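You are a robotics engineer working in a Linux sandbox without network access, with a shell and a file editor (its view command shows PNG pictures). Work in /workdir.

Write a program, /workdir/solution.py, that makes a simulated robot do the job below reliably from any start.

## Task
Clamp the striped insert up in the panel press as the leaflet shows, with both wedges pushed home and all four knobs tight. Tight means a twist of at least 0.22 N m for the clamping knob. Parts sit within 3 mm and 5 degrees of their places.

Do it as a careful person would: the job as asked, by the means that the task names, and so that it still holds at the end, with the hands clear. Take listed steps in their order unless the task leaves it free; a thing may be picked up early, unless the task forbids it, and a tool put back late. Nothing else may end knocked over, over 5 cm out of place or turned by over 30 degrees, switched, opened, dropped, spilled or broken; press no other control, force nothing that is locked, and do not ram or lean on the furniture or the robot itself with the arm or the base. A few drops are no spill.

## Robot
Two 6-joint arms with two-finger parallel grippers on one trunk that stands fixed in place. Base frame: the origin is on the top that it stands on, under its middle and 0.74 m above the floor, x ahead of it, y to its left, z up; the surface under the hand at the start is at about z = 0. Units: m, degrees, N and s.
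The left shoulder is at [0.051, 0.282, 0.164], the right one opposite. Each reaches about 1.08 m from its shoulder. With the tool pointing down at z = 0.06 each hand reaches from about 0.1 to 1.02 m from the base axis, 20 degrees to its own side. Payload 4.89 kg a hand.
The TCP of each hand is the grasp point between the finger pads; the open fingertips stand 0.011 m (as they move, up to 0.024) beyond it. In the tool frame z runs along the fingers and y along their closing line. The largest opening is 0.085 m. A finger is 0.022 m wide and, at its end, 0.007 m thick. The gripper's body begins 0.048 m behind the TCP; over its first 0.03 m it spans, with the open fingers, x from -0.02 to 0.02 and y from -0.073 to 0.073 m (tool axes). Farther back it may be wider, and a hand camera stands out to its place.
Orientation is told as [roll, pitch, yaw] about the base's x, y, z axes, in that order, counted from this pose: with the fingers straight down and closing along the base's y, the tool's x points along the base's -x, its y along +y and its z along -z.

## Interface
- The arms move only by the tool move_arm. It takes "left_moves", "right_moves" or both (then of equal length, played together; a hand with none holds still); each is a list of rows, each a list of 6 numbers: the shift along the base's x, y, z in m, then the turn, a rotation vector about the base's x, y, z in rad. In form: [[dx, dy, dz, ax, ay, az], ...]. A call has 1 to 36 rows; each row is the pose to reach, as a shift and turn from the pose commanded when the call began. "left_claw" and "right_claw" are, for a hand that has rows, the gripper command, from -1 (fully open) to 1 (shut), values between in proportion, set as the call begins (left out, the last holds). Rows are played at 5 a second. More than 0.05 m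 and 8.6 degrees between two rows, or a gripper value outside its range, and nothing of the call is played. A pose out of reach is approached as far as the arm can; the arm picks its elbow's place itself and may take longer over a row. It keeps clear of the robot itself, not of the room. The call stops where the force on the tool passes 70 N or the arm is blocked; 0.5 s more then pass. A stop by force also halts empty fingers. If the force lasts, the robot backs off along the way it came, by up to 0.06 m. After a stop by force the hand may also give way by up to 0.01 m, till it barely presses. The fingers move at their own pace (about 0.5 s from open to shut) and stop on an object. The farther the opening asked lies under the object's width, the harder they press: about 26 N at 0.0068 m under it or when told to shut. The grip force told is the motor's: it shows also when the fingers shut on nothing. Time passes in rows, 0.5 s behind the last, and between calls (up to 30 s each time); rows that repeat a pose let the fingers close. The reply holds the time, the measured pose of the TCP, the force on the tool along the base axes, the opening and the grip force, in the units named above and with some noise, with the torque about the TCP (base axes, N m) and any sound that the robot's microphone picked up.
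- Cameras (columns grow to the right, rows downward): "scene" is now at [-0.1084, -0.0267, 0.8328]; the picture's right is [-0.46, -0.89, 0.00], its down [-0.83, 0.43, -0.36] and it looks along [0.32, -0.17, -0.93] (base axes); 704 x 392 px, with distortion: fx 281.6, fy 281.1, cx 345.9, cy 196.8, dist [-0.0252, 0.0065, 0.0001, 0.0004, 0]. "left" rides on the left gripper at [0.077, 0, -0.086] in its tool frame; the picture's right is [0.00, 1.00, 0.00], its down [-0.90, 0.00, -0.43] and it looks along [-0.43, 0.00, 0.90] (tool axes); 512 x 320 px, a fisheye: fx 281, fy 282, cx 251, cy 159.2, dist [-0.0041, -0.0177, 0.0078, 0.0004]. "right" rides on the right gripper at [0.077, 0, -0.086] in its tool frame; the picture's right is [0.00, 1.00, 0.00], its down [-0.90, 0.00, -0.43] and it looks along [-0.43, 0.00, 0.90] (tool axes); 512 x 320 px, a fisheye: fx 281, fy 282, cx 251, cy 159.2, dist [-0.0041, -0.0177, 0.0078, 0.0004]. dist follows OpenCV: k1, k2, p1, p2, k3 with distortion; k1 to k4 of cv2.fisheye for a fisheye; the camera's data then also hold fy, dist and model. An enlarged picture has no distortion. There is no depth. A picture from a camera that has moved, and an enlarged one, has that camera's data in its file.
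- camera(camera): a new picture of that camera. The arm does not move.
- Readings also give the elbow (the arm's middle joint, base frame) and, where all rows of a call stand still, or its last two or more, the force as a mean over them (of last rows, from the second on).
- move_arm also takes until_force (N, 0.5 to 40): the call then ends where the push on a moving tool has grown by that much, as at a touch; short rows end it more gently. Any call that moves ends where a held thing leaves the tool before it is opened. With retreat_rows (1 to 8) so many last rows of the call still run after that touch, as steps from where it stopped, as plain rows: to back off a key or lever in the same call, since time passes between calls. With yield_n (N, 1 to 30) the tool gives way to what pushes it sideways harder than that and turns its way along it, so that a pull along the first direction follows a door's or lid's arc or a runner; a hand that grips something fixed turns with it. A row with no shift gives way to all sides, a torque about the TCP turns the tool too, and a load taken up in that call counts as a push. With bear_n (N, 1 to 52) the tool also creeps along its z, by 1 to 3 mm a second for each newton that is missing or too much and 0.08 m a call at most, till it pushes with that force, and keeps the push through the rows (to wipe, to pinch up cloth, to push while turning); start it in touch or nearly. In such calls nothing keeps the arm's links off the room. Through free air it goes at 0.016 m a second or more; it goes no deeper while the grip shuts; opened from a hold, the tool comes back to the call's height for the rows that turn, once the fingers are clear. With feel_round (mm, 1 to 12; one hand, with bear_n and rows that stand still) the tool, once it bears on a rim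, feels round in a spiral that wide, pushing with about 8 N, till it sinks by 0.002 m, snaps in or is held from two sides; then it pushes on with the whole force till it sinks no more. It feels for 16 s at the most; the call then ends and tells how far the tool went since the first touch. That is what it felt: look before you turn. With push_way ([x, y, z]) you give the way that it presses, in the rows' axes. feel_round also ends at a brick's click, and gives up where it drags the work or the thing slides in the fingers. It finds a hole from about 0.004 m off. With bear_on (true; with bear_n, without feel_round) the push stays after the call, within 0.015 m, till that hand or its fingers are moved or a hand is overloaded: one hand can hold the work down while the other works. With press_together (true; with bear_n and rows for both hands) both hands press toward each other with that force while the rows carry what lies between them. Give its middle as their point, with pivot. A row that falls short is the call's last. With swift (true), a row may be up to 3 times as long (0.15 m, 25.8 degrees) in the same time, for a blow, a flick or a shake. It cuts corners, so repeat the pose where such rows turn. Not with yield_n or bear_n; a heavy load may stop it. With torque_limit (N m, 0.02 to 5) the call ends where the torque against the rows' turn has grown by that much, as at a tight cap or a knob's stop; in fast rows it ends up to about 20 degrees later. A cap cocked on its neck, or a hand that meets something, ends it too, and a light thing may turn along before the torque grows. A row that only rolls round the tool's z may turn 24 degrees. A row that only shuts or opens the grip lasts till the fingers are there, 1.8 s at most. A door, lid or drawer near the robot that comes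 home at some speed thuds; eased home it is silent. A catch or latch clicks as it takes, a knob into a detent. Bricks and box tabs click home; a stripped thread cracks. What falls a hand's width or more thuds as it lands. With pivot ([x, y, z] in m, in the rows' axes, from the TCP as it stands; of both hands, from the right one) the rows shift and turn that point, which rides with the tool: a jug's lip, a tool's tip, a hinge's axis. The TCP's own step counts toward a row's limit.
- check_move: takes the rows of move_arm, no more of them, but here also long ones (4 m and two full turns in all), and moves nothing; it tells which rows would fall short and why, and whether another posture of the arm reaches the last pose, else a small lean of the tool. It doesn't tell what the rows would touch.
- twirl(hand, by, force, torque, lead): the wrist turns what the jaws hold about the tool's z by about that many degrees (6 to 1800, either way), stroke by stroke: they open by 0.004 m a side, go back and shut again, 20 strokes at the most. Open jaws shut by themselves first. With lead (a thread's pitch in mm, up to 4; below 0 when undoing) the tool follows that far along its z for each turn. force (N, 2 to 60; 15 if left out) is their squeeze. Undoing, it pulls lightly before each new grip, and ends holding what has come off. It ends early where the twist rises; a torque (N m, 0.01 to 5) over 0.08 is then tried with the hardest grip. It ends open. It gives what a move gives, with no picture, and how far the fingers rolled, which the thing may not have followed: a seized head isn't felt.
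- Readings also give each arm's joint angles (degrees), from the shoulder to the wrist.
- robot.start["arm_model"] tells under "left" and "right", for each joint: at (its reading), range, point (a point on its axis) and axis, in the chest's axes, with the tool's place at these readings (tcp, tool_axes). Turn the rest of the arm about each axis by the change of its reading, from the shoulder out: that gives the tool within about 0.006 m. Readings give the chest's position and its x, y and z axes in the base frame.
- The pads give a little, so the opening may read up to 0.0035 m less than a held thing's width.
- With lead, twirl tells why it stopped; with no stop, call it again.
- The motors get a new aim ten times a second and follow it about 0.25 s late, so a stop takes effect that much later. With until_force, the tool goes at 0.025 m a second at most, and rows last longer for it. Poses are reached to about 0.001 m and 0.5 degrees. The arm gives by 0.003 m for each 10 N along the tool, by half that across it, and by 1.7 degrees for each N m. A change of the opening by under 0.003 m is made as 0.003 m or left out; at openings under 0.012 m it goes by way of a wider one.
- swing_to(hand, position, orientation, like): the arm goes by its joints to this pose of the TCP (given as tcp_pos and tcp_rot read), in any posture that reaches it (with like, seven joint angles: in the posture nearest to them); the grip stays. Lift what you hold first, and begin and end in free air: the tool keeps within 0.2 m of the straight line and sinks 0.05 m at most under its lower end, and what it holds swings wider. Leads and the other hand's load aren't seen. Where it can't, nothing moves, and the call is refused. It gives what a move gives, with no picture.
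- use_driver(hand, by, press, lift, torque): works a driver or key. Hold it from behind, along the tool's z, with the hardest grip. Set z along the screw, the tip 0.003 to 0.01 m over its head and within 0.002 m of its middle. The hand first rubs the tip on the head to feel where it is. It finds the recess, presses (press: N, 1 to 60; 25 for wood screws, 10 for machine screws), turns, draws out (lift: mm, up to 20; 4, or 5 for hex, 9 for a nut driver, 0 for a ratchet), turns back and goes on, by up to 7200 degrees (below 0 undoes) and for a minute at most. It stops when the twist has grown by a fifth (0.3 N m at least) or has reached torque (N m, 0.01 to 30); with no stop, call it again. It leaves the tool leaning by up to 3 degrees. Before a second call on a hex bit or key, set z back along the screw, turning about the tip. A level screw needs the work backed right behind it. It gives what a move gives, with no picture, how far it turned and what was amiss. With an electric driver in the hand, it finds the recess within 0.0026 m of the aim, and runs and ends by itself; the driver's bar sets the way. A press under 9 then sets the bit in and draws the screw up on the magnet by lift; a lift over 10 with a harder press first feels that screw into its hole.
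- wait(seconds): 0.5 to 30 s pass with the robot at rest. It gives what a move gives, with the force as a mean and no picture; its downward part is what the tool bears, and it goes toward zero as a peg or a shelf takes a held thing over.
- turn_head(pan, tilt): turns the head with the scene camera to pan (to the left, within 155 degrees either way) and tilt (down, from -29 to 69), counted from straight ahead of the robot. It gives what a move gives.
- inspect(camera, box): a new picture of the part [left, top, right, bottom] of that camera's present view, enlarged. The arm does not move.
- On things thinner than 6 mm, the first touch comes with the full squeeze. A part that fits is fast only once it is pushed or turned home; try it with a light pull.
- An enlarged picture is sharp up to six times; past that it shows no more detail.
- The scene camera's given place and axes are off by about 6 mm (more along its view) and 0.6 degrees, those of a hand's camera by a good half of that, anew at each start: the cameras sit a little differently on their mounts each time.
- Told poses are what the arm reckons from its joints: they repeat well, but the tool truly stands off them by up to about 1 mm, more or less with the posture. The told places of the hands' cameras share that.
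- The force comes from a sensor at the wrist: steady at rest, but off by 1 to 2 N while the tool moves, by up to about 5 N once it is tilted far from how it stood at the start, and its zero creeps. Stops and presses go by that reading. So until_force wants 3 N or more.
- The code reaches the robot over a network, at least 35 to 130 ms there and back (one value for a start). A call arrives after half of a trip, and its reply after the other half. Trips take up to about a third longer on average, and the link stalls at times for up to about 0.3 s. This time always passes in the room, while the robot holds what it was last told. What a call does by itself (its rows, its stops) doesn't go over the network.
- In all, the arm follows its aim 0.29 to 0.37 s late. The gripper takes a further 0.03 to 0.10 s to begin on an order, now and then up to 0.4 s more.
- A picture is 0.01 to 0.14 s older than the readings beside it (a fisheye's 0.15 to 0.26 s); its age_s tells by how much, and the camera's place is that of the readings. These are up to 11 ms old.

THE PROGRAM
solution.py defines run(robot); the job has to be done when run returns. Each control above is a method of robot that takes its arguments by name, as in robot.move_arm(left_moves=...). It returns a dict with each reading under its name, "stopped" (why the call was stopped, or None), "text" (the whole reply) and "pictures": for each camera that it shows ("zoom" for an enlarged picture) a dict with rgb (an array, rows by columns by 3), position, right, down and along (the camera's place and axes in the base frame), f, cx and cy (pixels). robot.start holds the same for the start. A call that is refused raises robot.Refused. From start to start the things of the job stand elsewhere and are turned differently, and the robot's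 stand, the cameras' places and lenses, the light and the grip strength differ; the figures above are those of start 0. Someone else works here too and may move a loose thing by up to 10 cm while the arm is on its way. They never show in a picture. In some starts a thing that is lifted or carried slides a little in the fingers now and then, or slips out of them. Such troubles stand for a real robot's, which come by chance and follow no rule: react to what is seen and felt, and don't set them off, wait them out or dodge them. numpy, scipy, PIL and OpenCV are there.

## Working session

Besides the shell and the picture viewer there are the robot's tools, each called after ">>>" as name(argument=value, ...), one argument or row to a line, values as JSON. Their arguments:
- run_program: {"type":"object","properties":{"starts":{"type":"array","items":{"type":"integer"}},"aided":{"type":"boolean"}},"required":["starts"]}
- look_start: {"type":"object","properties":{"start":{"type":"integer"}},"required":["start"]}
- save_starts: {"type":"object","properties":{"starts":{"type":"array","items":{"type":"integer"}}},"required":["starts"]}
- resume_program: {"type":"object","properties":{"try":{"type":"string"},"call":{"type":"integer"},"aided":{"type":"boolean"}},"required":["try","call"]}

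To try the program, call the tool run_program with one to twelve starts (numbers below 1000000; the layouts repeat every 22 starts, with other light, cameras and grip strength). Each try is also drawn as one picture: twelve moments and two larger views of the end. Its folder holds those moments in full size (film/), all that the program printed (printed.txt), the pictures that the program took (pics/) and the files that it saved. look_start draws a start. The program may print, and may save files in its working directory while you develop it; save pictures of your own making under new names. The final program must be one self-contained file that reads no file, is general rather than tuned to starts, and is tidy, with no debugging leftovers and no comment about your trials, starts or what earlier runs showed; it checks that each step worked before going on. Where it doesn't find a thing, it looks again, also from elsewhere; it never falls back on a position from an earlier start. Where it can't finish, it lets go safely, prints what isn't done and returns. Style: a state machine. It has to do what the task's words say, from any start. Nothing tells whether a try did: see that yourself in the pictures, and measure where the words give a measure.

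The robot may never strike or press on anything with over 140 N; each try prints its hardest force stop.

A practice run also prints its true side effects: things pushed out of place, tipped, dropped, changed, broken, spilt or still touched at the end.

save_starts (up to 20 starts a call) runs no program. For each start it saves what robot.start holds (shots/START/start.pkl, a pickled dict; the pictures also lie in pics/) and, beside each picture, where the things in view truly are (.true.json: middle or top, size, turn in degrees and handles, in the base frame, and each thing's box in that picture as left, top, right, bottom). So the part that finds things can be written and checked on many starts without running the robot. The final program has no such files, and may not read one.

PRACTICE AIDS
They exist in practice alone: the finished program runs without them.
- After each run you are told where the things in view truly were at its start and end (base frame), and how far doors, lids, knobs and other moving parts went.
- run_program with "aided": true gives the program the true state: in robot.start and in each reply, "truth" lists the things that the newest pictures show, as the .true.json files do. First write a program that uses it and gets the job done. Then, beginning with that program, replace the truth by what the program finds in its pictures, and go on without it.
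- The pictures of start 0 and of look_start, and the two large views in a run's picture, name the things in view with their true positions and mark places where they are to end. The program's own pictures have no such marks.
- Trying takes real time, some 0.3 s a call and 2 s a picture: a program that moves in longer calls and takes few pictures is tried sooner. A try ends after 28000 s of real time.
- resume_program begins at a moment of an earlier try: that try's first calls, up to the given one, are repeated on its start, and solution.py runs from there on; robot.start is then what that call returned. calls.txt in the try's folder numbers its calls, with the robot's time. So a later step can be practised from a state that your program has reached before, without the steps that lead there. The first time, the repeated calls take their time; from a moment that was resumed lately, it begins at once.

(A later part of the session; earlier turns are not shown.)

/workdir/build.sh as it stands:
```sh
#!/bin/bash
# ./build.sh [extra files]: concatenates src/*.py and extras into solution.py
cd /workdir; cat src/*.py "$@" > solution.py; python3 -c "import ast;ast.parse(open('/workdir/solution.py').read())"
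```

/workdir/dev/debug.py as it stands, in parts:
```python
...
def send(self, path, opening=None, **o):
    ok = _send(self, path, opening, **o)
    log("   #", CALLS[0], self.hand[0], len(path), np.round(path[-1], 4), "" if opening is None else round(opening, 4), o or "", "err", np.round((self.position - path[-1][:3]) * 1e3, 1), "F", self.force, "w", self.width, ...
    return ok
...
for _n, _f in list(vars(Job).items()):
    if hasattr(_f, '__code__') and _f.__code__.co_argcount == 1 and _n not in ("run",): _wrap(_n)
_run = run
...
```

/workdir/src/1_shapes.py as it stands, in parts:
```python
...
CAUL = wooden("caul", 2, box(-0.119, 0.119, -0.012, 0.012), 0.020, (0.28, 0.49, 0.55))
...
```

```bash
        if short > allowed:
            offsets = [(0, 0), (0.0025, 0), (-0.0025, 0)] if kind.length == BAR.length else ring(0.0015, 8)
            short = self.wiggle(pose, offsets)
            print(f"{kind.name}: {1000 * short:.1f} mm over its seat after wiggle")
        if short > allowed:
            raise Trouble(f"the {kind.name} doesn't go down")
        self.grip(arm.width + (0.004 if kind is BAR else 0.0055))
        self.load, self.pushes = None, 0
        self.seated.append(Part(kind, step.landing.copy(), step.home.z))
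        self.rise()
        return self.push_up if kind.length == BAR.length else self.drive_wedge if kind is WEDGE else self.check

    def set_fingers_down(self, x, y):
        """Set the shut fingers just over the plate at this spot of the press; their pose in its frame."""
        poses = [np.array([x, y, PLATE_TOP + 0.0035 + tip_length(0.0), yaw]) for yaw in (90.0, -90.0)]
        room, boxes = self.room().between(TALL), hand_boxes(0.0)
        grips = [Grip(pose, 0.0, -200 * room.clearance(pose, boxes)) for pose in map(self.on_press, poses)]
        grip = self.reach(grips, 0.02)
        if grip is None:
            raise Trouble(f"no hand can get behind the {self.kind.name}")
        pose = poses[grip is grips[1]]
        self.arm.line(self.on_press(pose), step=0.004, until_force=6.0)
        if self.arm.position[2] > pose[2] + 0.002:
            raise Trouble(f"the fingers met something behind the {self.kind.name}")
        return pose

    def push_up(self):
        """Push the stave or bar against what is there before it."""
        part, home = self.seated[-1], self.step.home
        pose = self.set_fingers_down(part.frame[0] - part.kind.width / 2 - 0.018, 0.0)
        pose[0] = home.frame[0] - part.kind.width / 2 - 0.0125
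        self.arm.line(self.on_press(pose + [0.003, 0, 0, 0]), step=0.003, until_force=15.0)
        self.shift(self.on_press(pose - [0.005, 0, 0, 0]))
        part.frame = home.frame.copy()
        self.rise()
        return self.check

    def drive_wedge(self):
        """Push the wedge along the bar to its place: by its thick end, or back by its thin one."""
        wedge, home = self.seated[-1], self.step.home
        out = math.copysign(1.0, wedge.frame[1] - home.frame[1])
        reach = out * (WEDGE.length / 2 + 0.011)
        pose = self.set_fingers_down(-0.082 if out * home.frame[1] > 0 else -0.088, wedge.frame[1] + reach + out * 0.006)
        arm, pose[1] = self.arm, home.frame[1] + reach
        if arm.line(self.on_press(pose + [0, out * 0.002, 0, 0]), step=0.002, until_force=10.0):
            lag = np.clip(to_local(self.press, arm.position[:2])[1] - pose[1] - out * 0.002, -0.001, 0.001)
            arm.line(self.on_press(pose - [0, lag, 0, 0]), step=0.001, until_force=10.0)
        wedge.frame = np.array([home.frame[0], to_local(self.press, arm.position[:2])[1] - reach, home.frame[2]])
        self.shift(self.on_press(pose + [0, wedge.frame[1] - home.frame[1] + out * 0.005, 0, 0]))
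        self.rise()
        return self.check

    def thread(self):
        arm, step = self.arm, self.step
        for k in range(3):
            arm.reply = self.robot.twirl(hand=arm.hand, by=1800, force=15, torque=0.3, lead=LEAD)
            print("twirl", arm.read("tcp_pos"), arm.read("tcp_rot"), arm.reply["text"][:400])
        arm.resync()
        self.load = None
        self.seated.append(Part(KNOB, step.landing.copy(), step.home.z))
        self.rise()
        return self.check

    def check(self):
        """Look whether the part sits in its place."""
        part, home = self.seated[-1], self.step.home
        seen = self.inspect_seat(part)
        if seen is None:
            print(f"check: the {part.kind.name} doesn't show")
        else:
            part.frame = seen.frame
            off = seen.frame - home.frame
            self.pushes += 1
            if part.kind is WEDGE and not -0.0007 < off[1] * np.sign(home.frame[1]) < 0.001 and self.pushes < 4:
                return self.drive_wedge
            if part.kind.length == BAR.length and off[0] < -0.0018 and self.pushes < 3:
                return self.push_up
        self.steps.pop(0)
        self.troubles = 0
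        return self.approach

    def tighten(self):
        return self.finish

    def finish(self):
        for arm in self.arms:
            self.park(arm)
        return None

    # -- when something goes wrong

    def recover(self):
        """Get the hand up and find out what it holds."""
        arm = self.arm
        arm.wait()
        if self.load is not None and self.holding(self.load.kind):
            self.rise(0.02, 0.0)
            return self.put_aside
        if self.load is not None:
            self.load, self.lost_at = None, arm.aim[:2].copy()
        if self.part in self.loose:
            self.loose.remove(self.part)
        self.grip(min(arm.width + 0.004, FULL_OPENING))
        self.rise()
        return self.search

    def put_aside(self):
        """Set the load down on a free spot of the bench, to take it anew."""
        arm, load, room = self.arm, self.load, self.room()
        boxes = np.vstack([hand_boxes(arm.width + 0.014), part_box(load)])
        poses = [self.on_press((x, y, -load.z, wrap(arm.aim[3] - self.press[2]) + turn)) for turn in (0, 90, -90)
                 for x in np.arange(-0.26, 0.25, 0.03) for y in np.arange(-0.36, 0.37, 0.03)]
        costs = [max(self.effort(other, pose) for other in self.arms).clip(0, 3) + self.effort(arm, pose)
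                 + 2 * np.linalg.norm(pose[:2] - arm.aim[:2]) - 150 * room.clearance(pose, boxes, 0.03) for pose in poses]
        for index in np.argsort(costs)[:8]:
            pose = poses[index]
            path = self.route(pose + [0, 0, 0.035, 0], pose) if room.clearance(pose, boxes) > 0.006 else None
            if path:
                self.travel(path)
                self.lower(pose[2] - 0.01, step=0.003)
                self.grip(arm.width + 0.012)
                self.loose.append(Part(load.kind, compose(level(arm.pose), load.frame), 0.0, 1.0))
                self.load = None
                self.rise()
                return self.approach
        raise Trouble(f"there is no room to set the {load.kind.name} down")

    def search(self):
        """Find a missing part again: near where it was, else in a new overview."""
        kind = self.kind
        if self.lost_at is not None:
            self.scan(kind, self.lost_at, self.wanted)
        if sum(part.kind is kind for part in self.loose) < self.wanted.count(kind):
            views = self.overview()
            seen = fit_edges(views, PRESS_EDGES, self.scene_press.state, [0.001, 0.001, 0.001, 0.2, 0, 0],
                             self.bodies()[len(PRESS_BODY):])
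            self.map_parts(views, seen, self.wanted)
        if not any(part.kind is kind for part in self.loose):
            raise Trouble(f"no {kind.name} is in sight")
        return self.approach


def run(robot):
    job = Job(robot)
    job.run(job.survey)
E
sed -i 's/max(self.effort(other, pose) for other in self.arms).clip(0, 3)/min(3.0, max(self.effort(other, pose) for other in self.arms))/' src/6_job.py
cat > dev/t_survey.py <<'E'
from lib import *
for d in sys.argv[1:]:
    s=int(d.split('start')[1]);t0=time.time()
    V=[View(load(f)) for f in sorted(glob.glob(d+'/pics/*zoom.png'))[:4]]
    f=find_press(V);t1=time.time()
    V=[v.within(np.zeros(3),f.state[2]) for v in V]
    lf=find_leaflet(V,f.frame); back=find_back_edge(V,f.frame)
    cover=[p.placed(f.frame) for p in PRESS_BODY]+POST[:2]+[LEAFLET_SHADE.placed(lf)]
    P=find_parts(V,KINDS,(-.12,-.62),(.72,.62),cover)
    o=f"{s} b{back:.3f} t{time.time()-t1:.0f}"
    T=truth(s)
    for k in KINDS:
        o+=' '+k.name[:4]+':'
        for p in P:
            if p.kind is k:
                t=min((t for t in T if k.name in t['name']),key=lambda t:p.distance(t['centre']))
                dd=p.distance(t['centre'])
                o+=f"{p.score*100:.0f}"+(" " if dd<.025 else f"@{p.frame[0]:.2f},{p.frame[1]:.2f} ")
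    print(o)
E
cd dev && python3 t_survey.py ../runs/006_start* ../runs/013_start0 ../runs/008_start1
```

```text
11 b0.383 t18 mapl:94 91  pada:93  waln:89 88 58@0.34,-0.56  pres:89  caul:82 75  wedg:89 80 60@0.21,-0.52 59@0.19,0.51  wash:100 100 100 100  knob:100@0.29,0.30 100 100 100@0.59,0.14 71@0.10,0.38 65@0.01,0.38 
16 b0.386 t17 mapl:88 83  pada:92  waln:92 86 66@0.30,-0.52  pres:89  caul:89 79 56@0.31,0.54  wedg:86 78 61@0.61,0.55 60@0.61,-0.48  wash:100 100 100 100  knob:100@0.23,0.34 99 98 96@0.51,0.25 74@0.11,0.37 68@0.02,-0.37 
17 b0.383 t16 mapl:96 93  pada:83  waln:89 80 61@0.28,-0.57  pres:89  caul:91 89  wedg:86 85 66@0.01,0.52 55@0.56,-0.53 55@-0.01,-0.53  wash:100 100 100 100 57@0.23,0.56  knob:100 100@0.47,0.16 98@0.14,0.28 97 65@0.11,0.37 61@0.01,-0.38 
2 b0.389 t17 mapl:87 78  pada:94  waln:92 91 59@0.35,-0.57  pres:90  caul:89 79  wedg:87 82 65@0.66,-0.54 61@0.66,0.49 59@0.22,-0.53  wash:100 100 100 100 60@0.22,0.60 58@0.22,0.55  knob:100@0.46,0.24 97@0.11,0.13 96 95 78@0.11,0.36 68@0.02,-0.38 
4 b0.386 t18 mapl:91 85  pada:92  waln:90 88  pres:91  caul:77 73 53@0.30,0.54  wedg:88 76 66@-0.01,0.55 63@0.56,-0.47 54@0.19,-0.47 54@0.55,0.56 52@-0.02,-0.47  wash:100 100 100 100  knob:100@0.13,0.28 100 100 99@0.03,0.17 74@0.02,-0.37 71@0.11,0.38 
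6 b0.380 t19 mapl:89 87  pada:93  waln:87 83 60@0.27,-0.56  pres:89  caul:91 88  wedg:85 79 64@0.63,0.51 62@0.21,-0.52 59@0.65,-0.51 57@0.19,0.51  wash:100 100 100 100 66@0.18,0.16  knob:100@0.43,0.22 99 99@0.59,0.17 97 75@0.10,0.38 
8 b0.380 t18 mapl:89 85  pada:94  waln:92 91 64@0.25,-0.52  pres:91  caul:91 88  wedg:85 80 65@0.64,0.54 61@0.64,-0.48 59@0.22,0.54  wash:100 100 100 100 56@0.21,0.61  knob:100 100@0.45,0.20 99 95@0.06,0.09 79@0.10,0.37 
9 b0.383 t19 mapl:90 88  pada:92  waln:91 88 61@0.27,-0.56  pres:88  caul:87 74  wedg:86 85 58@0.65,-0.51 54@0.63,0.51 54@0.21,-0.52  wash:100 100 99 98  knob:100 99@0.36,0.33 97@0.07,0.09 97 68@0.10,0.38 
0 b0.386 t18 mapl:93 92  pada:88  waln:92 88 55@0.35,-0.52  pres:83  caul:79 79  wedg:87 87 63@0.65,0.55 62@0.50,-0.48 61@0.66,-0.48  wash:100 100 100 100 54  knob:100 99 96@0.07,0.20 95@0.39,0.27 71@0.11,0.37 65@0.02,-0.38 Traceback (most recent call last):
  File "/workdir/dev/t_survey.py", line 6, in <module>
    V=[v.within(np.zeros(3),f.state[2]) for v in V]
                            ^^^^^^^
AttributeError: 'NoneType' object has no attribute 'state'
```

```bash
cd /workdir && sed -i 's/_n not in ("run",)/_n not in ("run", "height_to_pass")/' dev/debug.py && sed -i 's/"err", np.round((self.position - path\[-1\]\[:3\]) \* 1e3, 1), "F"/"err", np.round((self.position - path[-1][:3]) * 1e3, 1), self.read("tcp_rot")[:2], "F"/; s/self.reply\["stopped"\] or "", self.reply.get("sound", ""))/(self.reply["stopped"] or "")[:150], *[(x, y) for x, y in self.reply.items() if "sound" in x or "heard" in x])/' dev/debug.py && ./build.sh dev/debug.py
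```

```text
(no output)
```

>>> run_program(
  starts=[0,2,4,17],
)

```text
start 0: the program ran to its end; ended at 1406 s after 540 calls; force stops 0; side effects: none; picture: runs/015_start0/film.png
truly, at the start (base frame, m): maple stave middle [0.202, -0.32, 0.007], turned 131.0 degrees; walnut strip middle [0.189, -0.193, 0.007], turned 175.0 degrees; padauk stave middle [0.317, -0.277, 0.007], turned -87.0 degrees; walnut strip middle [0.419, -0.334, 0.007], turned -99.0 degrees; maple stave middle [0.463, -0.103, 0.007], turned -87.0 degrees; pressure bar middle [0.511, -0.419, 0.006], turned 119.0 degrees; wedge middle [0.592, 0.216, 0.006], turned -72.0 degrees; caul middle [0.293, 0.101, 0.01], turned -92.0 degrees; wedge middle [0.473, 0.252, 0.006], turned -91.0 degrees; caul middle [0.333, 0.156, 0.01], turned -85.0 degrees; thick washer middle [0.21, 0.208, 0.013], turned -90.0 degrees; thick washer middle [0.259, 0.21, 0.013], turned -87.0 degrees; thick washer middle [0.33, 0.208, 0.013], turned -90.0 degrees; thick washer middle [0.373, 0.209, 0.013], turned -94.0 degrees; clamping knob middle [0.291, 0.299, 0.012], turned -126.0 degrees; clamping knob middle [0.071, 0.141, 0.012], turned 101.0 degrees
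truly, at the end (base frame, m): maple stave middle [0.364, -0.07, 0.031], turned 90.0 degrees; walnut strip middle [0.34, -0.07, 0.031], turned 90.0 degrees; padauk stave middle [0.316, -0.07, 0.031], turned -90.0 degrees; walnut strip middle [0.293, -0.07, 0.031], turned -90.0 degrees; maple stave middle [0.269, -0.071, 0.031], turned -90.0 degrees; pressure bar middle [0.242, -0.07, 0.03], turned 90.0 degrees; wedge middle [0.224, -0.002, 0.03], turned 94.0 degrees; caul middle [0.304, -0.129, 0.054], turned -90.0 degrees; wedge middle [0.224, -0.139, 0.03], turned -94.0 degrees; caul middle [0.304, -0.011, 0.055], turned -90.0 degrees; thick washer middle [0.077, -0.26, 0.011], turned -134.0 degrees; thick washer middle [0.409, -0.13, 0.057], turned -87.0 degrees; thick washer middle [0.234, -0.004, 0.073], turned -156.0 degrees; thick washer middle [0.409, -0.01, 0.057], turned -94.0 degrees; clamping knob middle [0.408, -0.13, 0.071], turned -115.0 degrees; clamping knob middle [0.196, -0.093, 0.036], turned 71.0 degrees
pick: the fingers met something beside the maple stave
pick: the fingers met something beside the maple stave
pick: the fingers met something beside the maple stave
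check: the wedge doesn't show
check: the knob doesn't show
check: the knob doesn't show

start 2: the program ran to its end; ended at 1322 s after 503 calls; force stops 1, the hardest at 70 N; side effects: none; picture: runs/015_start2/film.png
truly, at the start (base frame, m): maple stave middle [0.205, -0.328, 0.007], turned -86.0 degrees; walnut strip middle [0.255, -0.352, 0.007], turned -90.0 degrees; padauk stave middle [0.303, -0.344, 0.007], turned -93.0 degrees; walnut strip middle [0.371, -0.38, 0.007], turned -83.0 degrees; maple stave middle [0.426, -0.356, 0.007], turned 92.0 degrees; pressure bar middle [0.474, -0.352, 0.006], turned -90.0 degrees; wedge middle [0.22, 0.211, 0.006], turned 22.0 degrees; caul middle [0.362, 0.013, 0.01], turned -88.0 degrees; wedge middle [0.56, 0.21, 0.006], turned -76.0 degrees; caul middle [0.325, 0.108, 0.01], turned -90.0 degrees; thick washer middle [0.21, 0.158, 0.013], turned -90.0 degrees; thick washer middle [0.282, 0.156, 0.013], turned -93.0 degrees; thick washer middle [0.33, 0.158, 0.013], turned -90.0 degrees; thick washer middle [0.401, 0.157, 0.013], turned -87.0 degrees; clamping knob middle [0.161, 0.312, 0.012], turned 116.0 degrees; clamping knob middle [0.351, 0.212, 0.012], turned 96.0 degrees
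truly, at the end (base frame, m): maple stave middle [0.269, -0.121, 0.031], turned -90.0 degrees; walnut strip middle [0.293, -0.121, 0.031], turned -90.0 degrees; padauk stave middle [0.317, -0.119, 0.031], turned -90.0 degrees; walnut strip middle [0.341, -0.12, 0.031], turned -90.0 degrees; maple stave middle [0.365, -0.12, 0.031], turned 90.0 degrees; pressure bar middle [0.242, -0.12, 0.03], turned -90.0 degrees; wedge middle [0.224, -0.053, 0.03], turned 94.0 degrees; caul middle [0.304, -0.179, 0.052], turned -90.0 degrees; wedge middle [0.224, -0.187, 0.03], turned -94.0 degrees; caul middle [0.304, -0.059, 0.053], turned -90.0 degrees; thick washer middle [0.21, -0.172, 0.069], turned 65.0 degrees; thick washer middle [0.409, -0.18, 0.058], turned -109.0 degrees; thick washer middle [0.218, -0.026, 0.038], turned -72.0 degrees; thick washer middle [0.408, -0.059, 0.058], turned -88.0 degrees; clamping knob middle [0.162, -0.186, 0.012], turned -29.0 degrees; clamping knob middle [0.408, -0.06, 0.072], turned -34.0 degrees
draw_clear: the hand was stopped: stopped in row 3 (left hand): the held thing left the tool; the commanded pose is now the measured one
check: the knob doesn't show
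check: the knob doesn't show

start 4: the program ran to its end; ended at 1356 s after 503 calls; force stops 0; side effects: none; picture: runs/015_start4/film.png
truly, at the start (base frame, m): maple stave middle [0.042, -0.202, 0.007], turned -56.0 degrees; walnut strip middle [0.142, -0.298, 0.007], turned -93.0 degrees; padauk stave middle [0.197, -0.298, 0.007], turned -92.0 degrees; walnut strip middle [0.281, -0.303, 0.007], turned -103.0 degrees; maple stave middle [0.428, -0.393, 0.007], turned 37.0 degrees; pressure bar middle [0.359, -0.127, 0.006], turned -89.0 degrees; wedge middle [0.243, 0.253, 0.006], turned -179.0 degrees; caul middle [0.182, 0.09, 0.01], turned -89.0 degrees; wedge middle [0.458, 0.252, 0.006], turned 126.0 degrees; caul middle [0.184, 0.152, 0.01], turned -98.0 degrees; thick washer middle [0.11, 0.208, 0.013], turned -90.0 degrees; thick washer middle [0.17, 0.208, 0.013], turned -90.0 degrees; thick washer middle [0.235, 0.207, 0.013], turned -91.0 degrees; thick washer middle [0.29, 0.208, 0.013], turned -90.0 degrees; clamping knob middle [0.376, 0.283, 0.012], turned 12.0 degrees; clamping knob middle [0.214, 0.395, 0.012], turned 30.0 degrees
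truly, at the end (base frame, m): maple stave middle [0.169, -0.07, 0.031], turned -90.0 degrees; walnut strip middle [0.193, -0.069, 0.031], turned -90.0 degrees; padauk stave middle [0.217, -0.07, 0.031], turned -90.0 degrees; walnut strip middle [0.241, -0.07, 0.031], turned -90.0 degrees; maple stave middle [0.265, -0.07, 0.031], turned 90.0 degrees; pressure bar middle [0.142, -0.07, 0.03], turned -90.0 degrees; wedge middle [0.124, -0.003, 0.03], turned 94.0 degrees; caul middle [0.204, -0.009, 0.055], turned -90.0 degrees; wedge middle [0.124, -0.137, 0.03], turned -94.0 degrees; caul middle [0.204, -0.131, 0.049], turned -90.0 degrees; thick washer middle [0.11, -0.005, 0.076], turned -124.0 degrees; thick washer middle [0.099, -0.13, 0.058], turned -75.0 degrees; thick washer middle [0.307, -0.13, 0.063], turned 114.0 degrees; thick washer middle [0.309, -0.01, 0.057], turned -90.0 degrees; clamping knob middle [0.308, -0.13, 0.076], turned 60.0 degrees; clamping knob middle [-0.16, -0.159, 0.014], turned -115.0 degrees
check: the knob doesn't show

start 17: the program ran to its end; ended at 448 s after 258 calls; force stops 0; side effects: none; picture: runs/015_start17/film.png
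truly, at the start (base frame, m): maple stave middle [0.049, -0.237, 0.007], turned -159.0 degrees; walnut strip middle [0.203, -0.34, 0.007], turned -100.0 degrees; padauk stave middle [0.456, -0.141, 0.007], turned -90.0 degrees; walnut strip middle [0.32, -0.314, 0.007], turned -118.0 degrees; maple stave middle [0.413, -0.362, 0.007], turned -91.0 degrees; pressure bar middle [0.441, -0.507, 0.006], turned 170.0 degrees; wedge middle [0.592, 0.156, 0.006], turned -154.0 degrees; caul middle [0.275, 0.018, 0.01], turned 94.0 degrees; wedge middle [0.305, 0.32, 0.006], turned 110.0 degrees; caul middle [0.312, 0.095, 0.01], turned -82.0 degrees; thick washer middle [0.212, 0.161, 0.013], turned -94.0 degrees; thick washer middle [0.276, 0.156, 0.013], turned -88.0 degrees; thick washer middle [0.33, 0.158, 0.013], turned -90.0 degrees; thick washer middle [0.383, 0.157, 0.013], turned -84.0 degrees; clamping knob middle [0.015, 0.215, 0.012], turned 174.0 degrees; clamping knob middle [0.065, 0.071, 0.012], turned 168.0 degrees
truly, at the end (base frame, m): maple stave middle [0.269, -0.12, 0.031], turned -90.0 degrees; walnut strip middle [0.293, -0.12, 0.031], turned -90.0 degrees; padauk stave middle [0.317, -0.121, 0.031], turned -90.0 degrees; walnut strip middle [0.341, -0.121, 0.031], turned -90.0 degrees; maple stave middle [0.365, -0.119, 0.031], turned -90.0 degrees; pressure bar middle [0.242, -0.12, 0.03], turned -90.0 degrees; wedge middle [0.592, 0.156, 0.006], turned -154.0 degrees; caul middle [0.275, 0.018, 0.01], turned 94.0 degrees; wedge middle [0.225, -0.054, 0.03], turned 94.0 degrees; caul middle [0.312, 0.095, 0.01], turned -82.0 degrees; thick washer middle [0.212, 0.161, 0.013], turned -94.0 degrees; thick washer middle [0.276, 0.156,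 0.013], turned -88.0 degrees; thick washer middle [0.33, 0.158, 0.013], turned -90.0 degrees; thick washer middle [0.383, 0.157, 0.013], turned -84.0 degrees; clamping knob middle [0.015, 0.215, 0.012], turned 174.0 degrees; clamping knob middle [0.065, 0.071, 0.012], turned 168.0 degrees
approach: no hand can get at a wedge
approach: no hand can get at a wedge
approach: no hand can get at a wedge
approach: no hand can get at a wedge
```

```bash
cd /workdir; awk '/== approach thick washer|== approach washer/,0' runs/015_start0/log.txt | grep -v " check \[" | cut -c1-330 | awk 'NR<=22 || /twirl|over its|inspect_seat|== thread/' | head -70
```

```text
== approach washer call 368 t 635 cpu 41
   # 370 l 16 [0.3728 0.2082 0.1172 0.    ] 0.038  err [ 0.1 -0.   0. ] [0.1, 0.0] F [-0.7 -1.5  0.2] w 0.0382 
   # 371 inspect {'camera': 'left', 'box': [186, 80, 317, 202]}
== pick washer call 371 t 639 cpu 42
   # 373 l 5 [0.373  0.2085 0.0672 0.    ] 0.038  err [-0.6 -0.4 -0.5] [0.2, 0.0] F [-0.1 -0.4  0.6] w 0.0382 
   # 374 l 9 [0.373  0.2085 0.0322 0.    ]  {'until_force': 6.0} err [-0.3 -0.1 -0.3] [0.2, 0.0] F [ 0.2 -0.8  0.9] w 0.0382 
   # 375 l 3 [0.373  0.2085 0.0322 0.    ] 0.0  err [-0.3 -0.1 -0.4] [0.2, -0.1] F [ 0.2 -0.9  0.9] w 0.0238 
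   # 376 l 4 [0.373  0.2085 0.0522 0.    ]   err [-0.3 -0.3 -0.1] [0.1, -0.1] F [ 0.  -0.2 -0.2] w 0.0238 
   # 377 inspect {'camera': 'left', 'box': [165, 132, 338, 244]}
   fit fit_held d [-0.8  -0.36  0.75  0.    0.    0.  ] sup 1.0 54
== carry washer call 377 t 647 cpu 42
   # 379 l 19 [ 0.4086 -0.0108  0.1005 -0.1259]   err [-0.9 -0.5 -0.2] [0.1, 0.0] F [-0.1 -0.6 -0.1] w 0.0238 
== seat washer call 379 t 652 cpu 42
   # 380 inspect {'camera': 'left', 'box': [170, 135, 334, 245]}
   fit fit_held d [ 0.42 -0.04 -0.48  0.    0.    0.  ] sup 0.93 54
   fit press_in d [-0.    0.09  0.    0.01  0.    0.  ] sup 0.95 40
   # 381 l 3 [ 0.4081 -0.0107  0.095   0.    ]   err [ 0.7  0.4 -0. ] [0.1, 0.0] F [-0.3 -1.1  0.8] w 0.0238 
   # 382 inspect {'camera': 'left', 'box': [182, 146, 322, 245]}
   fit fit_held d [-0.    0.06  0.06  0.    0.    0.  ] sup 0.93 54
   fit press_in d [-0.06  0.24  0.    0.02  0.    0.  ] sup 0.78 23
   # 383 l 3 [ 0.4081 -0.0106  0.093   0.    ]   err [ 0.7  0.3 -0.1] [0.1, 0.0] F [ 0.  -0.1  0.9] w 0.0238 
   # 384 l 6 [ 0.4075 -0.0108  0.0765  0.    ]  {'until_force': 6.0} err [0.5 0.3 4.3] [0.1, 0.0] F [-0.8 -1.1  1.4] w 0.0238 stopped in row 6 (left hand): the force on the tool changed by as much as was asked; the commanded pose now lies on the row's line, as far along as th
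washer: 2.3 mm over its seat
   fit inspect_seat d [0.16 0.69 0.62 0.   0.   0.  ] sup 0.9 40
washer: 2.5 mm over its seat
   fit inspect_seat d [ 0.11 -0.22  0.49  0.    0.    0.  ] sup 1.0 40
washer: 11.1 mm over its seat
washer: 4.0 mm over its seat after wiggle
   fit inspect_seat d [0.1  0.08 0.75 0.   0.   0.  ] sup 0.98 40
washer: 10.1 mm over its seat
washer: 3.2 mm over its seat after wiggle
   fit inspect_seat d [0.33 0.45 0.31 0.   0.   0.  ] sup 0.95 40
knob: 8.6 mm over its seat
== thread knob call 466 t 768 cpu 46
   # 467 twirl {'hand': 'left', 'by': 1800, 'force': 15, 'torque': 0.3, 'lead': 1.25} {'stopped': None, 't': 834.8, 'fingers rolled': 1060.0, 'strokes': 7}
twirl [0.4072, -0.0103, 0.1023] [0.2, 0.2, 170.5] t: 834.8
   # 468 twirl {'hand': 'left', 'by': 1800, 'force': 15, 'torque': 0.3, 'lead': 1.25} {'stopped': None, 't': 898.6, 'fingers rolled': 900.0, 'strokes': 6}
twirl [0.4072, -0.0105, 0.1007] [0.5, 0.5, 170.6] t: 898.6
   # 469 twirl {'hand': 'left', 'by': 1800, 'force': 15, 'torque': 0.3, 'lead': 1.25} {'stopped': 'the twist at the wrist rose to the torque asked for', 't': 957.0, 'fingers rolled': 393.0, 'strokes': 6}
twirl [0.4074, -0.0101, 0.0997] [0.0, -0.7, -87.1] t: 957.0
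   fit inspect_seat d [-0.32  0.61 -1.4  18.46  0.    0.  ] sup 0.61 96
knob: 17.9 mm over its seat
== thread knob call 487 t 980 cpu 47
   # 488 twirl {'hand': 'left', 'by': 1800, 'force': 15, 'torque': 0.3, 'lead': 1.25} {'stopped': None, 't': 1044.7, 'fingers rolled': 1030.0, 'strokes': 7}
twirl [0.1983, -0.0138, 0.1152] [-0.2, 0.6, 154.5] t: 1044.7
   # 489 twirl {'hand': 'left', 'by': 1800, 'force': 15, 'torque': 0.3, 'lead': 1.25} {'stopped': 'the grip shut on nothing', 't': 1075.2, 'fingers rolled': 180.0, 'strokes': 2}
twirl [0.1975, -0.0101, 0.1272] [0.6, 0.0, -25.4] t: 1075.2
   # 490 twirl {'hand': 'left', 'by': 1800, 'force': 15, 'torque': 0.3, 'lead': 1.25} {'stopped': 'the jaws are shut, and hold nothing', 't': 1077.4, 'fingers rolled': 0.0, 'strokes': 0}
twirl [0.1975, -0.0101, 0.1272] [0.6, 0.0, -25.4] t: 1077.4
   fit inspect_seat d [-0.25 -0.05 -8.38 30.45  0.    0.  ] sup 0.23 96
knob: 11.2 mm over its seat
== thread knob call 508 t 1103 cpu 48
   # 509 twirl {'hand': 'left', 'by': 1800, 'force': 15, 'torque': 0.3, 'lead': 1.25} {'stopped': None, 't': 1169.7, 'fingers rolled': 1080.0, 'strokes': 7}
twirl [0.4072, -0.1302, 0.101] [0.4, 0.8, 163.9] t: 1169.7
   # 510 twirl {'hand': 'left', 'by': 1800, 'force': 15, 'torque': 0.3, 'lead': 1.25} {'stopped': None, 't': 1234.0, 'fingers rolled': 900.0, 'strokes': 6}
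twirl [0.4069, -0.1308, 0.0984] [-0.6, 0.3, 163.6] t: 1234.0
   # 511 twirl {'hand': 'left', 'by': 1800, 'force': 15, 'torque': 0.3, 'lead': 1.25} {'stopped': 'the twist at the wrist rose to the torque asked for', 't': 1295.8, 'fingers rolled': 468.0, 'strokes': 7}
twirl [0.4075, -0.1304, 0.0976] [0.3, 0.4, -150.4] t: 1295.8
   fit inspect_seat d [ 0.22  0.48 -0.83  5.16  0.    0.  ] sup 0.74 96
knob: 16.4 mm over its seat
== thread knob call 533 t 1345 cpu 49
   # 534 twirl {'hand': 'right', 'by': 1800, 'force': 15, 'torque': 0.3, 'lead': 1.25} {'stopped': 'the grip shut on nothing', 't': 1389.3, 'fingers rolled': 520.0, 'strokes': 4}
twirl [0.1997, -0.1292, 0.1271] [0.6, -0.2, 65.7] t: 1389.3
   # 535 twirl {'hand': 'right', 'by': 1800, 'force': 15, 'torque': 0.3, 'lead': 1.25} {'stopped': 'the jaws are shut, and hold nothing', 't': 1391.5, 'fingers rolled': 0.0, 'strokes': 0}
twirl [0.1997, -0.1292, 0.1271] [0.6, -0.2, 65.7] t: 1391.5
   # 536 twirl {'hand': 'right', 'by': 1800, 'force': 15, 'torque': 0.3, 'lead': 1.25} {'stopped': 'the jaws are shut, and hold nothing', 't': 1393.7, 'fingers rolled': 0.0, 'strokes': 0}
twirl [0.1997, -0.1292, 0.1271] [0.6, -0.2, 65.7] t: 1393.7
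   fit inspect_seat d [ 0.56 -0.55 -9.87 14.85  0.    0.  ] sup 0.25 96
```

View /workdir/runs/015_start0/film.png

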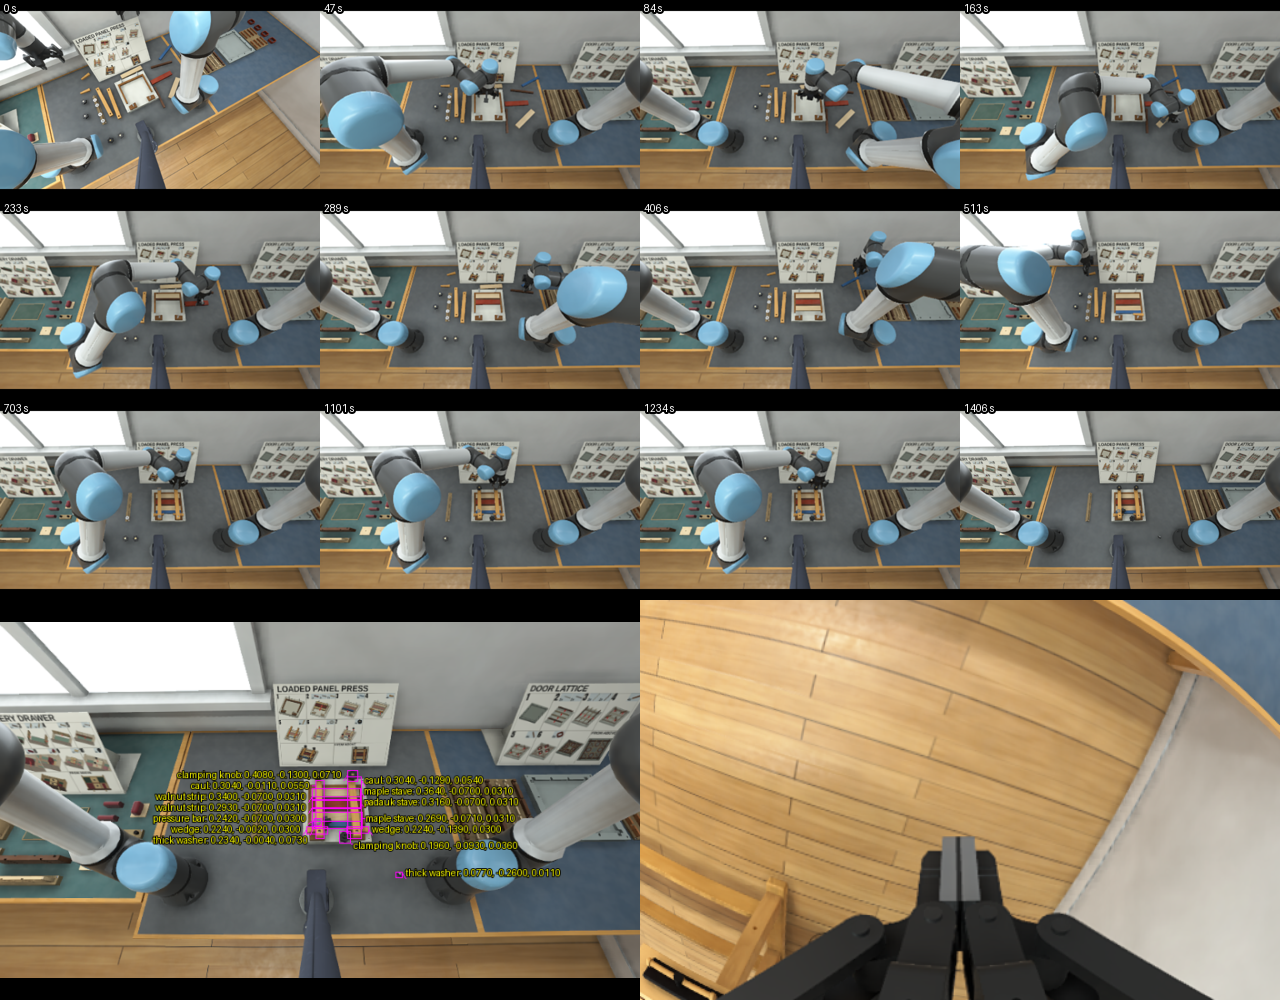

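```bash
cd /workdir
awk '/== approach maple/,/== carry maple/' runs/015_start0/log.txt | cut -c1-210 | head -42; grep -B12 -A3 "wedge doesn't show" runs/015_start0/log.txt | cut -c1-200
```

```text
== approach maple stave call 47 t 93 cpu 28
   # 48 r 36 [  0.2959  -0.7871   0.38   -75.113 ]   err [-0.6 -0.3  0. ] [0.3, 0.2] F [ 0.7  0.1 -0.8] w 0.085 
   # 49 r 18 [  -0.317    -0.6999    0.38   -160.    ]   err [ 0.7 -0.5 -0.3] [-0.1, 0.1] F [-0.2 -0.3 -0.4] w 0.085 
   # 50 l 34 [ 0.4312  0.2554  0.38   -4.6844]   err [-0.2  0.2 -0.5] [0.0, -0.1] F [-0.2  0.2 -0.2] w 0.085 
   # 51 l 2 [  0.3924   0.1921   0.38   -15.    ]   err [ 0.   0.4 -0.7] [0.3, -0.1] F [-0.2  0.  -0.2] w 0.085 
   # 52 check ["row 23 (row 23: the arm would meet the robot's body; short by 0.015 m and 0.0 degrees; n
   # 53 check ["row 24 (row 24: the arm would meet the robot's body; short by 0.015 m and 0.0 degrees; n
   # 54 check ["row 24 (row 24: the arm would meet the robot's body; short by 0.015 m and 0.0 degrees; n
   # 55 check ["row 23 (row 23: the arm would meet the robot's body; short by 0.015 m and 0.0 degrees; n
   # 56 check ["row 23 (row 23: the arm would meet the robot's body; short by 0.015 m and 0.0 degrees; n
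   # 57 check ["row 23 (row 23: the arm would meet the robot's body; short by 0.015 m and 0.0 degrees; n
   # 58 check ["row 23 (row 23: the arm would meet the robot's body; short by 0.016 m and 0.0 degrees; n
   # 59 check ["row 23 (row 23: the arm would meet the robot's body; short by 0.016 m and 0.0 degrees; n
   # 60 check ["row 23 (row 23: the arm would meet the robot's body; short by 0.016 m and 0.0 degrees; n
   # 61 check ["row 23 (row 23: the arm would meet the robot's body; short by 0.016 m and 0.0 degrees; n
   # 62 check ["row 23 (row 23: the arm would meet the robot's body; short by 0.016 m and 0.0 degrees; n
   # 63 check ["row 23 (row 23: the arm would meet the robot's body; short by 0.016 m and 0.0 degrees; n
   # 65 l 23 [   0.253    -0.2042    0.115  -177.8393] 0.048  err [ 0.2 -0.2 -0.2] [0.1, 0.0] F [-0.4  0.1 -0.1] w 0.0484 
   # 66 l 11 [   0.2095   -0.328     0.1124 -228.7015] 0.048  err [ 0.1  0.2 -0.1] [0.1, 0.1] F [-0.5  0.1 -0.3] w 0.0484 
   # 67 inspect {'camera': 'left', 'box': [101, 0, 400, 267]}
== pick maple stave call 67 t 149 cpu 29
   # 69 l 23 [  0.1945  -0.3128   0.115  -67.483 ] 0.048  err [-0.2  0.2  0. ] [0.1, 0.0] F [-0.3 -0.6 -0.5] w 0.0484 
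   # 70 l 9 [  0.1937  -0.312    0.0624 -48.7982] 0.048  err [-0.1 -0.2 -0.1] [0.0, 0.0] F [-0.4 -0.2  0.1] w 0.0484 
   # 71 l 9 [  0.1937  -0.312    0.0274 -48.7982]  {'until_force': 6.0} err [-0.2 -0.2  0.2] [0.1, 0.0] F [ 0.2 -0.7  0. ] w 0.0484 
   # 72 l 3 [  0.1937  -0.312    0.0274 -48.7982] 0.0  err [-0.1 -0.2  0.2] [0.0, 0.0] F [0.3 0.2 4.8] w 0.0339 
   # 73 l 4 [  0.1937  -0.312    0.0474 -48.7982]   err [-0.2 -0.2 -0.1] [0.1, 0.0] F [ 0.5 -0.1 -1.1] w 0.0339 
   # 74 inspect {'camera': 'left', 'box': [139, 0, 365, 249]}
   fit fit_held d [-0.05 -0.37  0.54 -0.01  0.21  0.  ] sup 1.0 63
== carry maple stave call 74 t 163 cpu 29
== approach maple stave call 169 t 319 cpu 32
   # 171 r 13 [ 0.4646 -0.1144  0.1124 93.4818] 0.038  err [-0.1  0.2 -0.2] [-0.2, -0.1] F [-0.7 -0.1  0.4] w 0.0378 
   # 172 inspect {'camera': 'right', 'box': [101, 0, 397, 268]}
== pick maple stave call 172 t 323 cpu 32
   # 174 r 7 [ 0.4641 -0.1145  0.0624 93.2896] 0.038  err [0.5 0.3 0. ] [-0.2, -0.1] F [-0.1  0.1  0.6] w 0.0378 
   # 175 r 9 [ 0.4641 -0.1145  0.0274 93.2896]  {'until_force': 6.0} err [0.9 0.5 3.6] [-0.1, -0.1] F [ 2.2  0.5 -0.4] w 0.0374 stopped in row 9 (right hand): the force on the tool changed by as much as was ask
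pick: the fingers met something beside the maple stave
== recover maple stave call 175 t 328 cpu 33
   # 177 r 3 [ 0.465 -0.114  0.031 93.5  ] 0.0414  err [ 1.  -0.6 -0.1] [0.1, -0.1] F [ 6.8  2.4 -1. ] w 0.0402 
   # 178 r 8 [ 0.465 -0.114  0.115 93.5  ]   err [-0.6 -0.5 -0.3] [-0.1, -0.1] F [ 0.  -0.7 -0.2] w 0.0417 
== search maple stave call 178 t 332 cpu 33
   # 180 r 9 [ 0.4639 -0.1035  0.24   90.    ] 0.085  err [-0.5 -0.1 -0.2] [0.1, 0.2] F [ 0.1 -0.6 -0.2] w 0.085 
   # 181 inspect {'camera': 'right', 'box': [88, 0, 412, 240]}
   fit inspect_seat d [ 0.06 -0.7  -0.37  0.02  0.57  0.  ] sup 1.0 58
== drive_wedge wedge call 322 t 572 cpu 39
   # 324 l 13 [ 0.2157 -0.0572  0.0717 89.8741] 0.0  err [ 0.  -0.1  0.1] [0.2, 0.1] F [-0.4 -0.5  0.8] w 0.0 
   # 325 l 5 [ 0.2157 -0.0572  0.0517 89.8741]  {'until_force': 6.0} err [ 0.  -0.   0.6] [0.2, 0.1] F [ 0.5 -0.4  0.9] w 0.0 
   # 326 l 3 [ 0.2157 -0.0525  0.0517 89.8741]  {'until_force': 10.0} err [ 0.2 -0.   0.4] [0.2, 0.1] F [-0.6 -1.   1. ] w 0.0 
   # 327 l 3 [ 0.2157 -0.0504  0.0517 89.8741]  {'until_force': 10.0} err [ 0.1 -0.2  0.4] [0.2, 0.1] F [-0.4 -0.8  0.9] w 0.0 
   # 328 l 1 [ 0.2157 -0.0556  0.0517 89.8741]   err [ 0.  -0.3  0.4] [0.2, 0.1] F [ 0.3 -1.   0.3] w 0.0 
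   # 329 l 7 [ 0.2157 -0.0556  0.115  89.8741]   err [-0.2  0.1 -0.4] [0.2, 0.1] F [ 0.1 -0.2 -0.5] w 0.0 
== check wedge call 329 t 583 cpu 39
   # 330 inspect {'camera': 'left', 'box': [198, 144, 280, 270]}
   fit press_in d [-0.12  0.3   0.   -0.01  0.    0.  ] sup 1.0 32
   fit inspect_seat d [ 0.03 -0.16 -0.04 -0.02 -0.25  0.  ] sup 0.95 22
check: the wedge doesn't show
== approach caul call 330 t 583 cpu 39
   # 332 l 18 [0.2945 0.152  0.1152 5.1139] 0.038  err [-0.   0.1 -0.2] [-0.2, -0.2] F [-0.7 -0.8  0.7] w 0.0378 
   # 333 inspect {'camera': 'left', 'box': [78, 0, 426, 301]}
```

```bash
cd /workdir && grep -B8 -A3 "^draw_clear" runs/015_start2/log.txt | cut -c1-230; for s in 2 4; do grep -E "^(washer|knob|caul|wedge|pressure)|twirl \{|^twirl" runs/015_start$s/log.txt | sed "s/{'hand.*lead': 1.25}//" | cut -c1-150 | head -34; done
```

```text
   # 302 l 17 [  0.3624   0.0177   0.1184 -87.7065] 0.0792  err [ 0.2 -0.3  0.2] [-0.2, 0.1] F [ 0.2 -0.5  0.1] w 0.0794 
   # 303 inspect {'camera': 'left', 'box': [72, 0, 426, 281]}
== pick caul call 303 t 528 cpu 40
== draw_clear caul call 303 t 528 cpu 40
   # 305 l 7 [  0.362    0.0184   0.0584 -87.6183] 0.0792  err [ 0.9 -0.1 -0. ] [-0.2, 0.1] F [ 0.7 -0.1 -0.2] w 0.0794 
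   # 306 l 9 [  0.362    0.0184   0.0314 -87.6183]  {'until_force': 6.0} err [ 1.3 -0.3  1.3] [-0.1, 0.0] F [0.  0.3 3.6] w 0.0802 
   # 307 l 10 [  0.3612   0.0383   0.0314 -87.6183]  {'bear_n': 8.0} err [ 1.3 -2.   0.9] [-0.1, -0.2] F [-0.2 -4.4  7.3] w 0.0813 
   # 308 l 8 [  0.3625   0.0363   0.115  -87.9   ]   err [ -0.9   2.2 -59.3] [-0.2, 0.0] F [ 0.3 -0.3 -0.3] w 0.0794 stopped in row 3 (left hand): the held thing left the tool; the commanded pose is now the measured one
draw_clear: the hand was stopped: stopped in row 3 (left hand): the held thing left the tool; the commanded pose is now the measured one
== recover caul call 308 t 537 cpu 40
   # 310 l 3 [  0.3616   0.0385   0.0557 -87.9   ] 0.0834  err [-0.1 -0.1 -0.1] [-0.2, 0.1] F [ 0.5 -0.3 -0.2] w 0.0836 
   # 311 l 6 [  0.3616   0.0385   0.115  -87.9   ]   err [-0.4 -0.1  0.2] [-0.2, 0.1] F [ 0.2 -0.6 -0.4] w 0.0836 
pressure bar: 2.3 mm over its seat
wedge: -1.4 mm over its seat
wedge: -0.9 mm over its seat
caul: 0.6 mm over its seat
caul: 0.9 mm over its seat
washer: 1.9 mm over its seat
washer: 10.1 mm over its seat
washer: 2.6 mm over its seat after wiggle
washer: 3.9 mm over its seat
washer: 1.1 mm over its seat
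knob: 8.1 mm over its seat
   # 429 twirl  {'stopped': None, 't': 764.6, 'stops so far': '1, the hardest at 70 N', 'fingers rolled': 1060.0, 'strokes': 7}
twirl [0.4077, -0.0596, 0.0999] [0.6, 0.4, 169.3] t: 764.6
   # 430 twirl  {'stopped': None, 't': 825.7, 'stops so far': '1, the hardest at 70 N', 'fingers rolled': 900.0, 'strokes': 6}
twirl [0.408, -0.0599, 0.097] [-0.6, 0.2, 169.8] t: 825.7
   # 431 twirl  {'stopped': 'the twist at the wrist rose to the torque asked for', 't': 870.8, 'stops so far': '1, the hardest at 70 N', 'fingers roll
twirl [0.4078, -0.0602, 0.0961] [1.2, -0.2, -78.1] t: 870.8
knob: 13.9 mm over its seat
   # 450 twirl  {'stopped': None, 't': 959.1, 'stops so far': '1, the hardest at 70 N', 'fingers rolled': 1050.0, 'strokes': 7}
twirl [0.2005, -0.0636, 0.1141] [0.5, -0.1, 151.0] t: 959.1
   # 451 twirl  {'stopped': 'the grip shut on nothing', 't': 1009.7, 'stops so far': '1, the hardest at 70 N', 'fingers rolled': 540.0, 'strokes': 4}
twirl [0.199, -0.0645, 0.1177] [-0.6, -0.5, -28.9] t: 1009.7
   # 452 twirl  {'stopped': 'the jaws are shut, and hold nothing', 't': 1011.9, 'stops so far': '1, the hardest at 70 N', 'fingers rolled': 0.0, 'stro
twirl [0.199, -0.0645, 0.1177] [-0.6, -0.5, -28.9] t: 1011.9
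knob: 7.8 mm over its seat
   # 471 twirl  {'stopped': None, 't': 1103.7, 'stops so far': '1, the hardest at 70 N', 'fingers rolled': 1100.0, 'strokes': 7}
twirl [0.4085, -0.1798, 0.0997] [0.5, -0.5, 160.7] t: 1103.7
   # 472 twirl  {'stopped': None, 't': 1167.5, 'stops so far': '1, the hardest at 70 N', 'fingers rolled': 900.0, 'strokes': 6}
twirl [0.408, -0.1801, 0.0975] [-0.3, -0.3, 160.9] t: 1167.5
   # 473 twirl  {'stopped': 'the twist at the wrist rose to the torque asked for', 't': 1211.0, 'stops so far': '1, the hardest at 70 N', 'fingers rol
twirl [0.4078, -0.1799, 0.0979] [0.3, 0.9, -79.2] t: 1211.0
knob: 12.3 mm over its seat
   # 497 twirl  {'stopped': 'the grip shut on nothing', 't': 1305.1, 'stops so far': '1, the hardest at 70 N', 'fingers rolled': 550.0, 'strokes': 4}
twirl [0.2009, -0.178, 0.1033] [-0.7, -0.3, 63.2] t: 1305.1
pressure bar: 3.4 mm over its seat
wedge: -0.7 mm over its seat
wedge: -1.0 mm over its seat
caul: 0.6 mm over its seat
caul: -0.0 mm over its seat
washer: 4.1 mm over its seat
washer: 3.9 mm over its seat
washer: 3.5 mm over its seat
washer: 1.4 mm over its seat
knob: 7.9 mm over its seat
   # 429 twirl  {'stopped': None, 't': 788.5, 'fingers rolled': 1120.0, 'strokes': 7}
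twirl [0.1004, -0.1301, 0.0995] [-0.4, -0.8, -101.0] t: 788.5
   # 430 twirl  {'stopped': None, 't': 851.0, 'fingers rolled': 900.0, 'strokes': 6}
twirl [0.1004, -0.1299, 0.096] [0.3, -0.3, -100.7] t: 851.0
   # 431 twirl  {'stopped': 'the twist at the wrist rose to the torque asked for', 't': 886.0, 'fingers rolled': 255.0, 'strokes': 4}
twirl [0.1005, -0.1296, 0.0951] [0.3, 0.4, 56.4] t: 886.0
knob: 8.9 mm over its seat
   # 450 twirl  {'stopped': None, 't': 978.7, 'fingers rolled': 1080.0, 'strokes': 7}
twirl [0.3082, -0.0101, 0.0988] [0.2, 0.0, -103.6] t: 978.7
   # 451 twirl  {'stopped': None, 't': 1041.8, 'fingers rolled': 900.0, 'strokes': 6}
twirl [0.3082, -0.0104, 0.0956] [0.0, 0.0, -103.3] t: 1041.8
   # 452 twirl  {'stopped': 'the twist at the wrist rose to the torque asked for', 't': 1098.7, 'fingers rolled': 400.0, 'strokes': 6}
twirl [0.3088, -0.01, 0.0935] [0.0, -0.1, 14.1] t: 1098.7
knob: 8.9 mm over its seat
   # 471 twirl  {'stopped': None, 't': 1198.3, 'fingers rolled': 944.0, 'strokes': 8}
twirl [0.3085, -0.1307, 0.0997] [0.5, -0.8, -29.4] t: 1198.3
   # 472 twirl  {'stopped': 'the twist at the wrist rose to the torque asked for', 't': 1213.2, 'fingers rolled': 26.0, 'strokes': 2}
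twirl [0.3082, -0.1303, 0.0998] [0.2, -0.8, -3.4] t: 1213.2
   # 473 twirl  {'stopped': 'the twist at the wrist rose to the torque asked for', 't': 1225.8, 'fingers rolled': 1.0, 'strokes': 2}
twirl [0.3082, -0.1304, 0.1] [0.3, -0.9, -17.6] t: 1225.8
knob: 19.0 mm over its seat
   # 497 twirl  {'stopped': None, 't': 1324.4, 'fingers rolled': 1160.0, 'strokes': 7}
twirl [0.098, -0.0108, 0.1182] [-0.7, 0.0, -82.0] t: 1324.4
   # 498 twirl  {'stopped': 'the grip shut on nothing', 't': 1339.7, 'fingers rolled': 0.0, 'strokes': 0}
```

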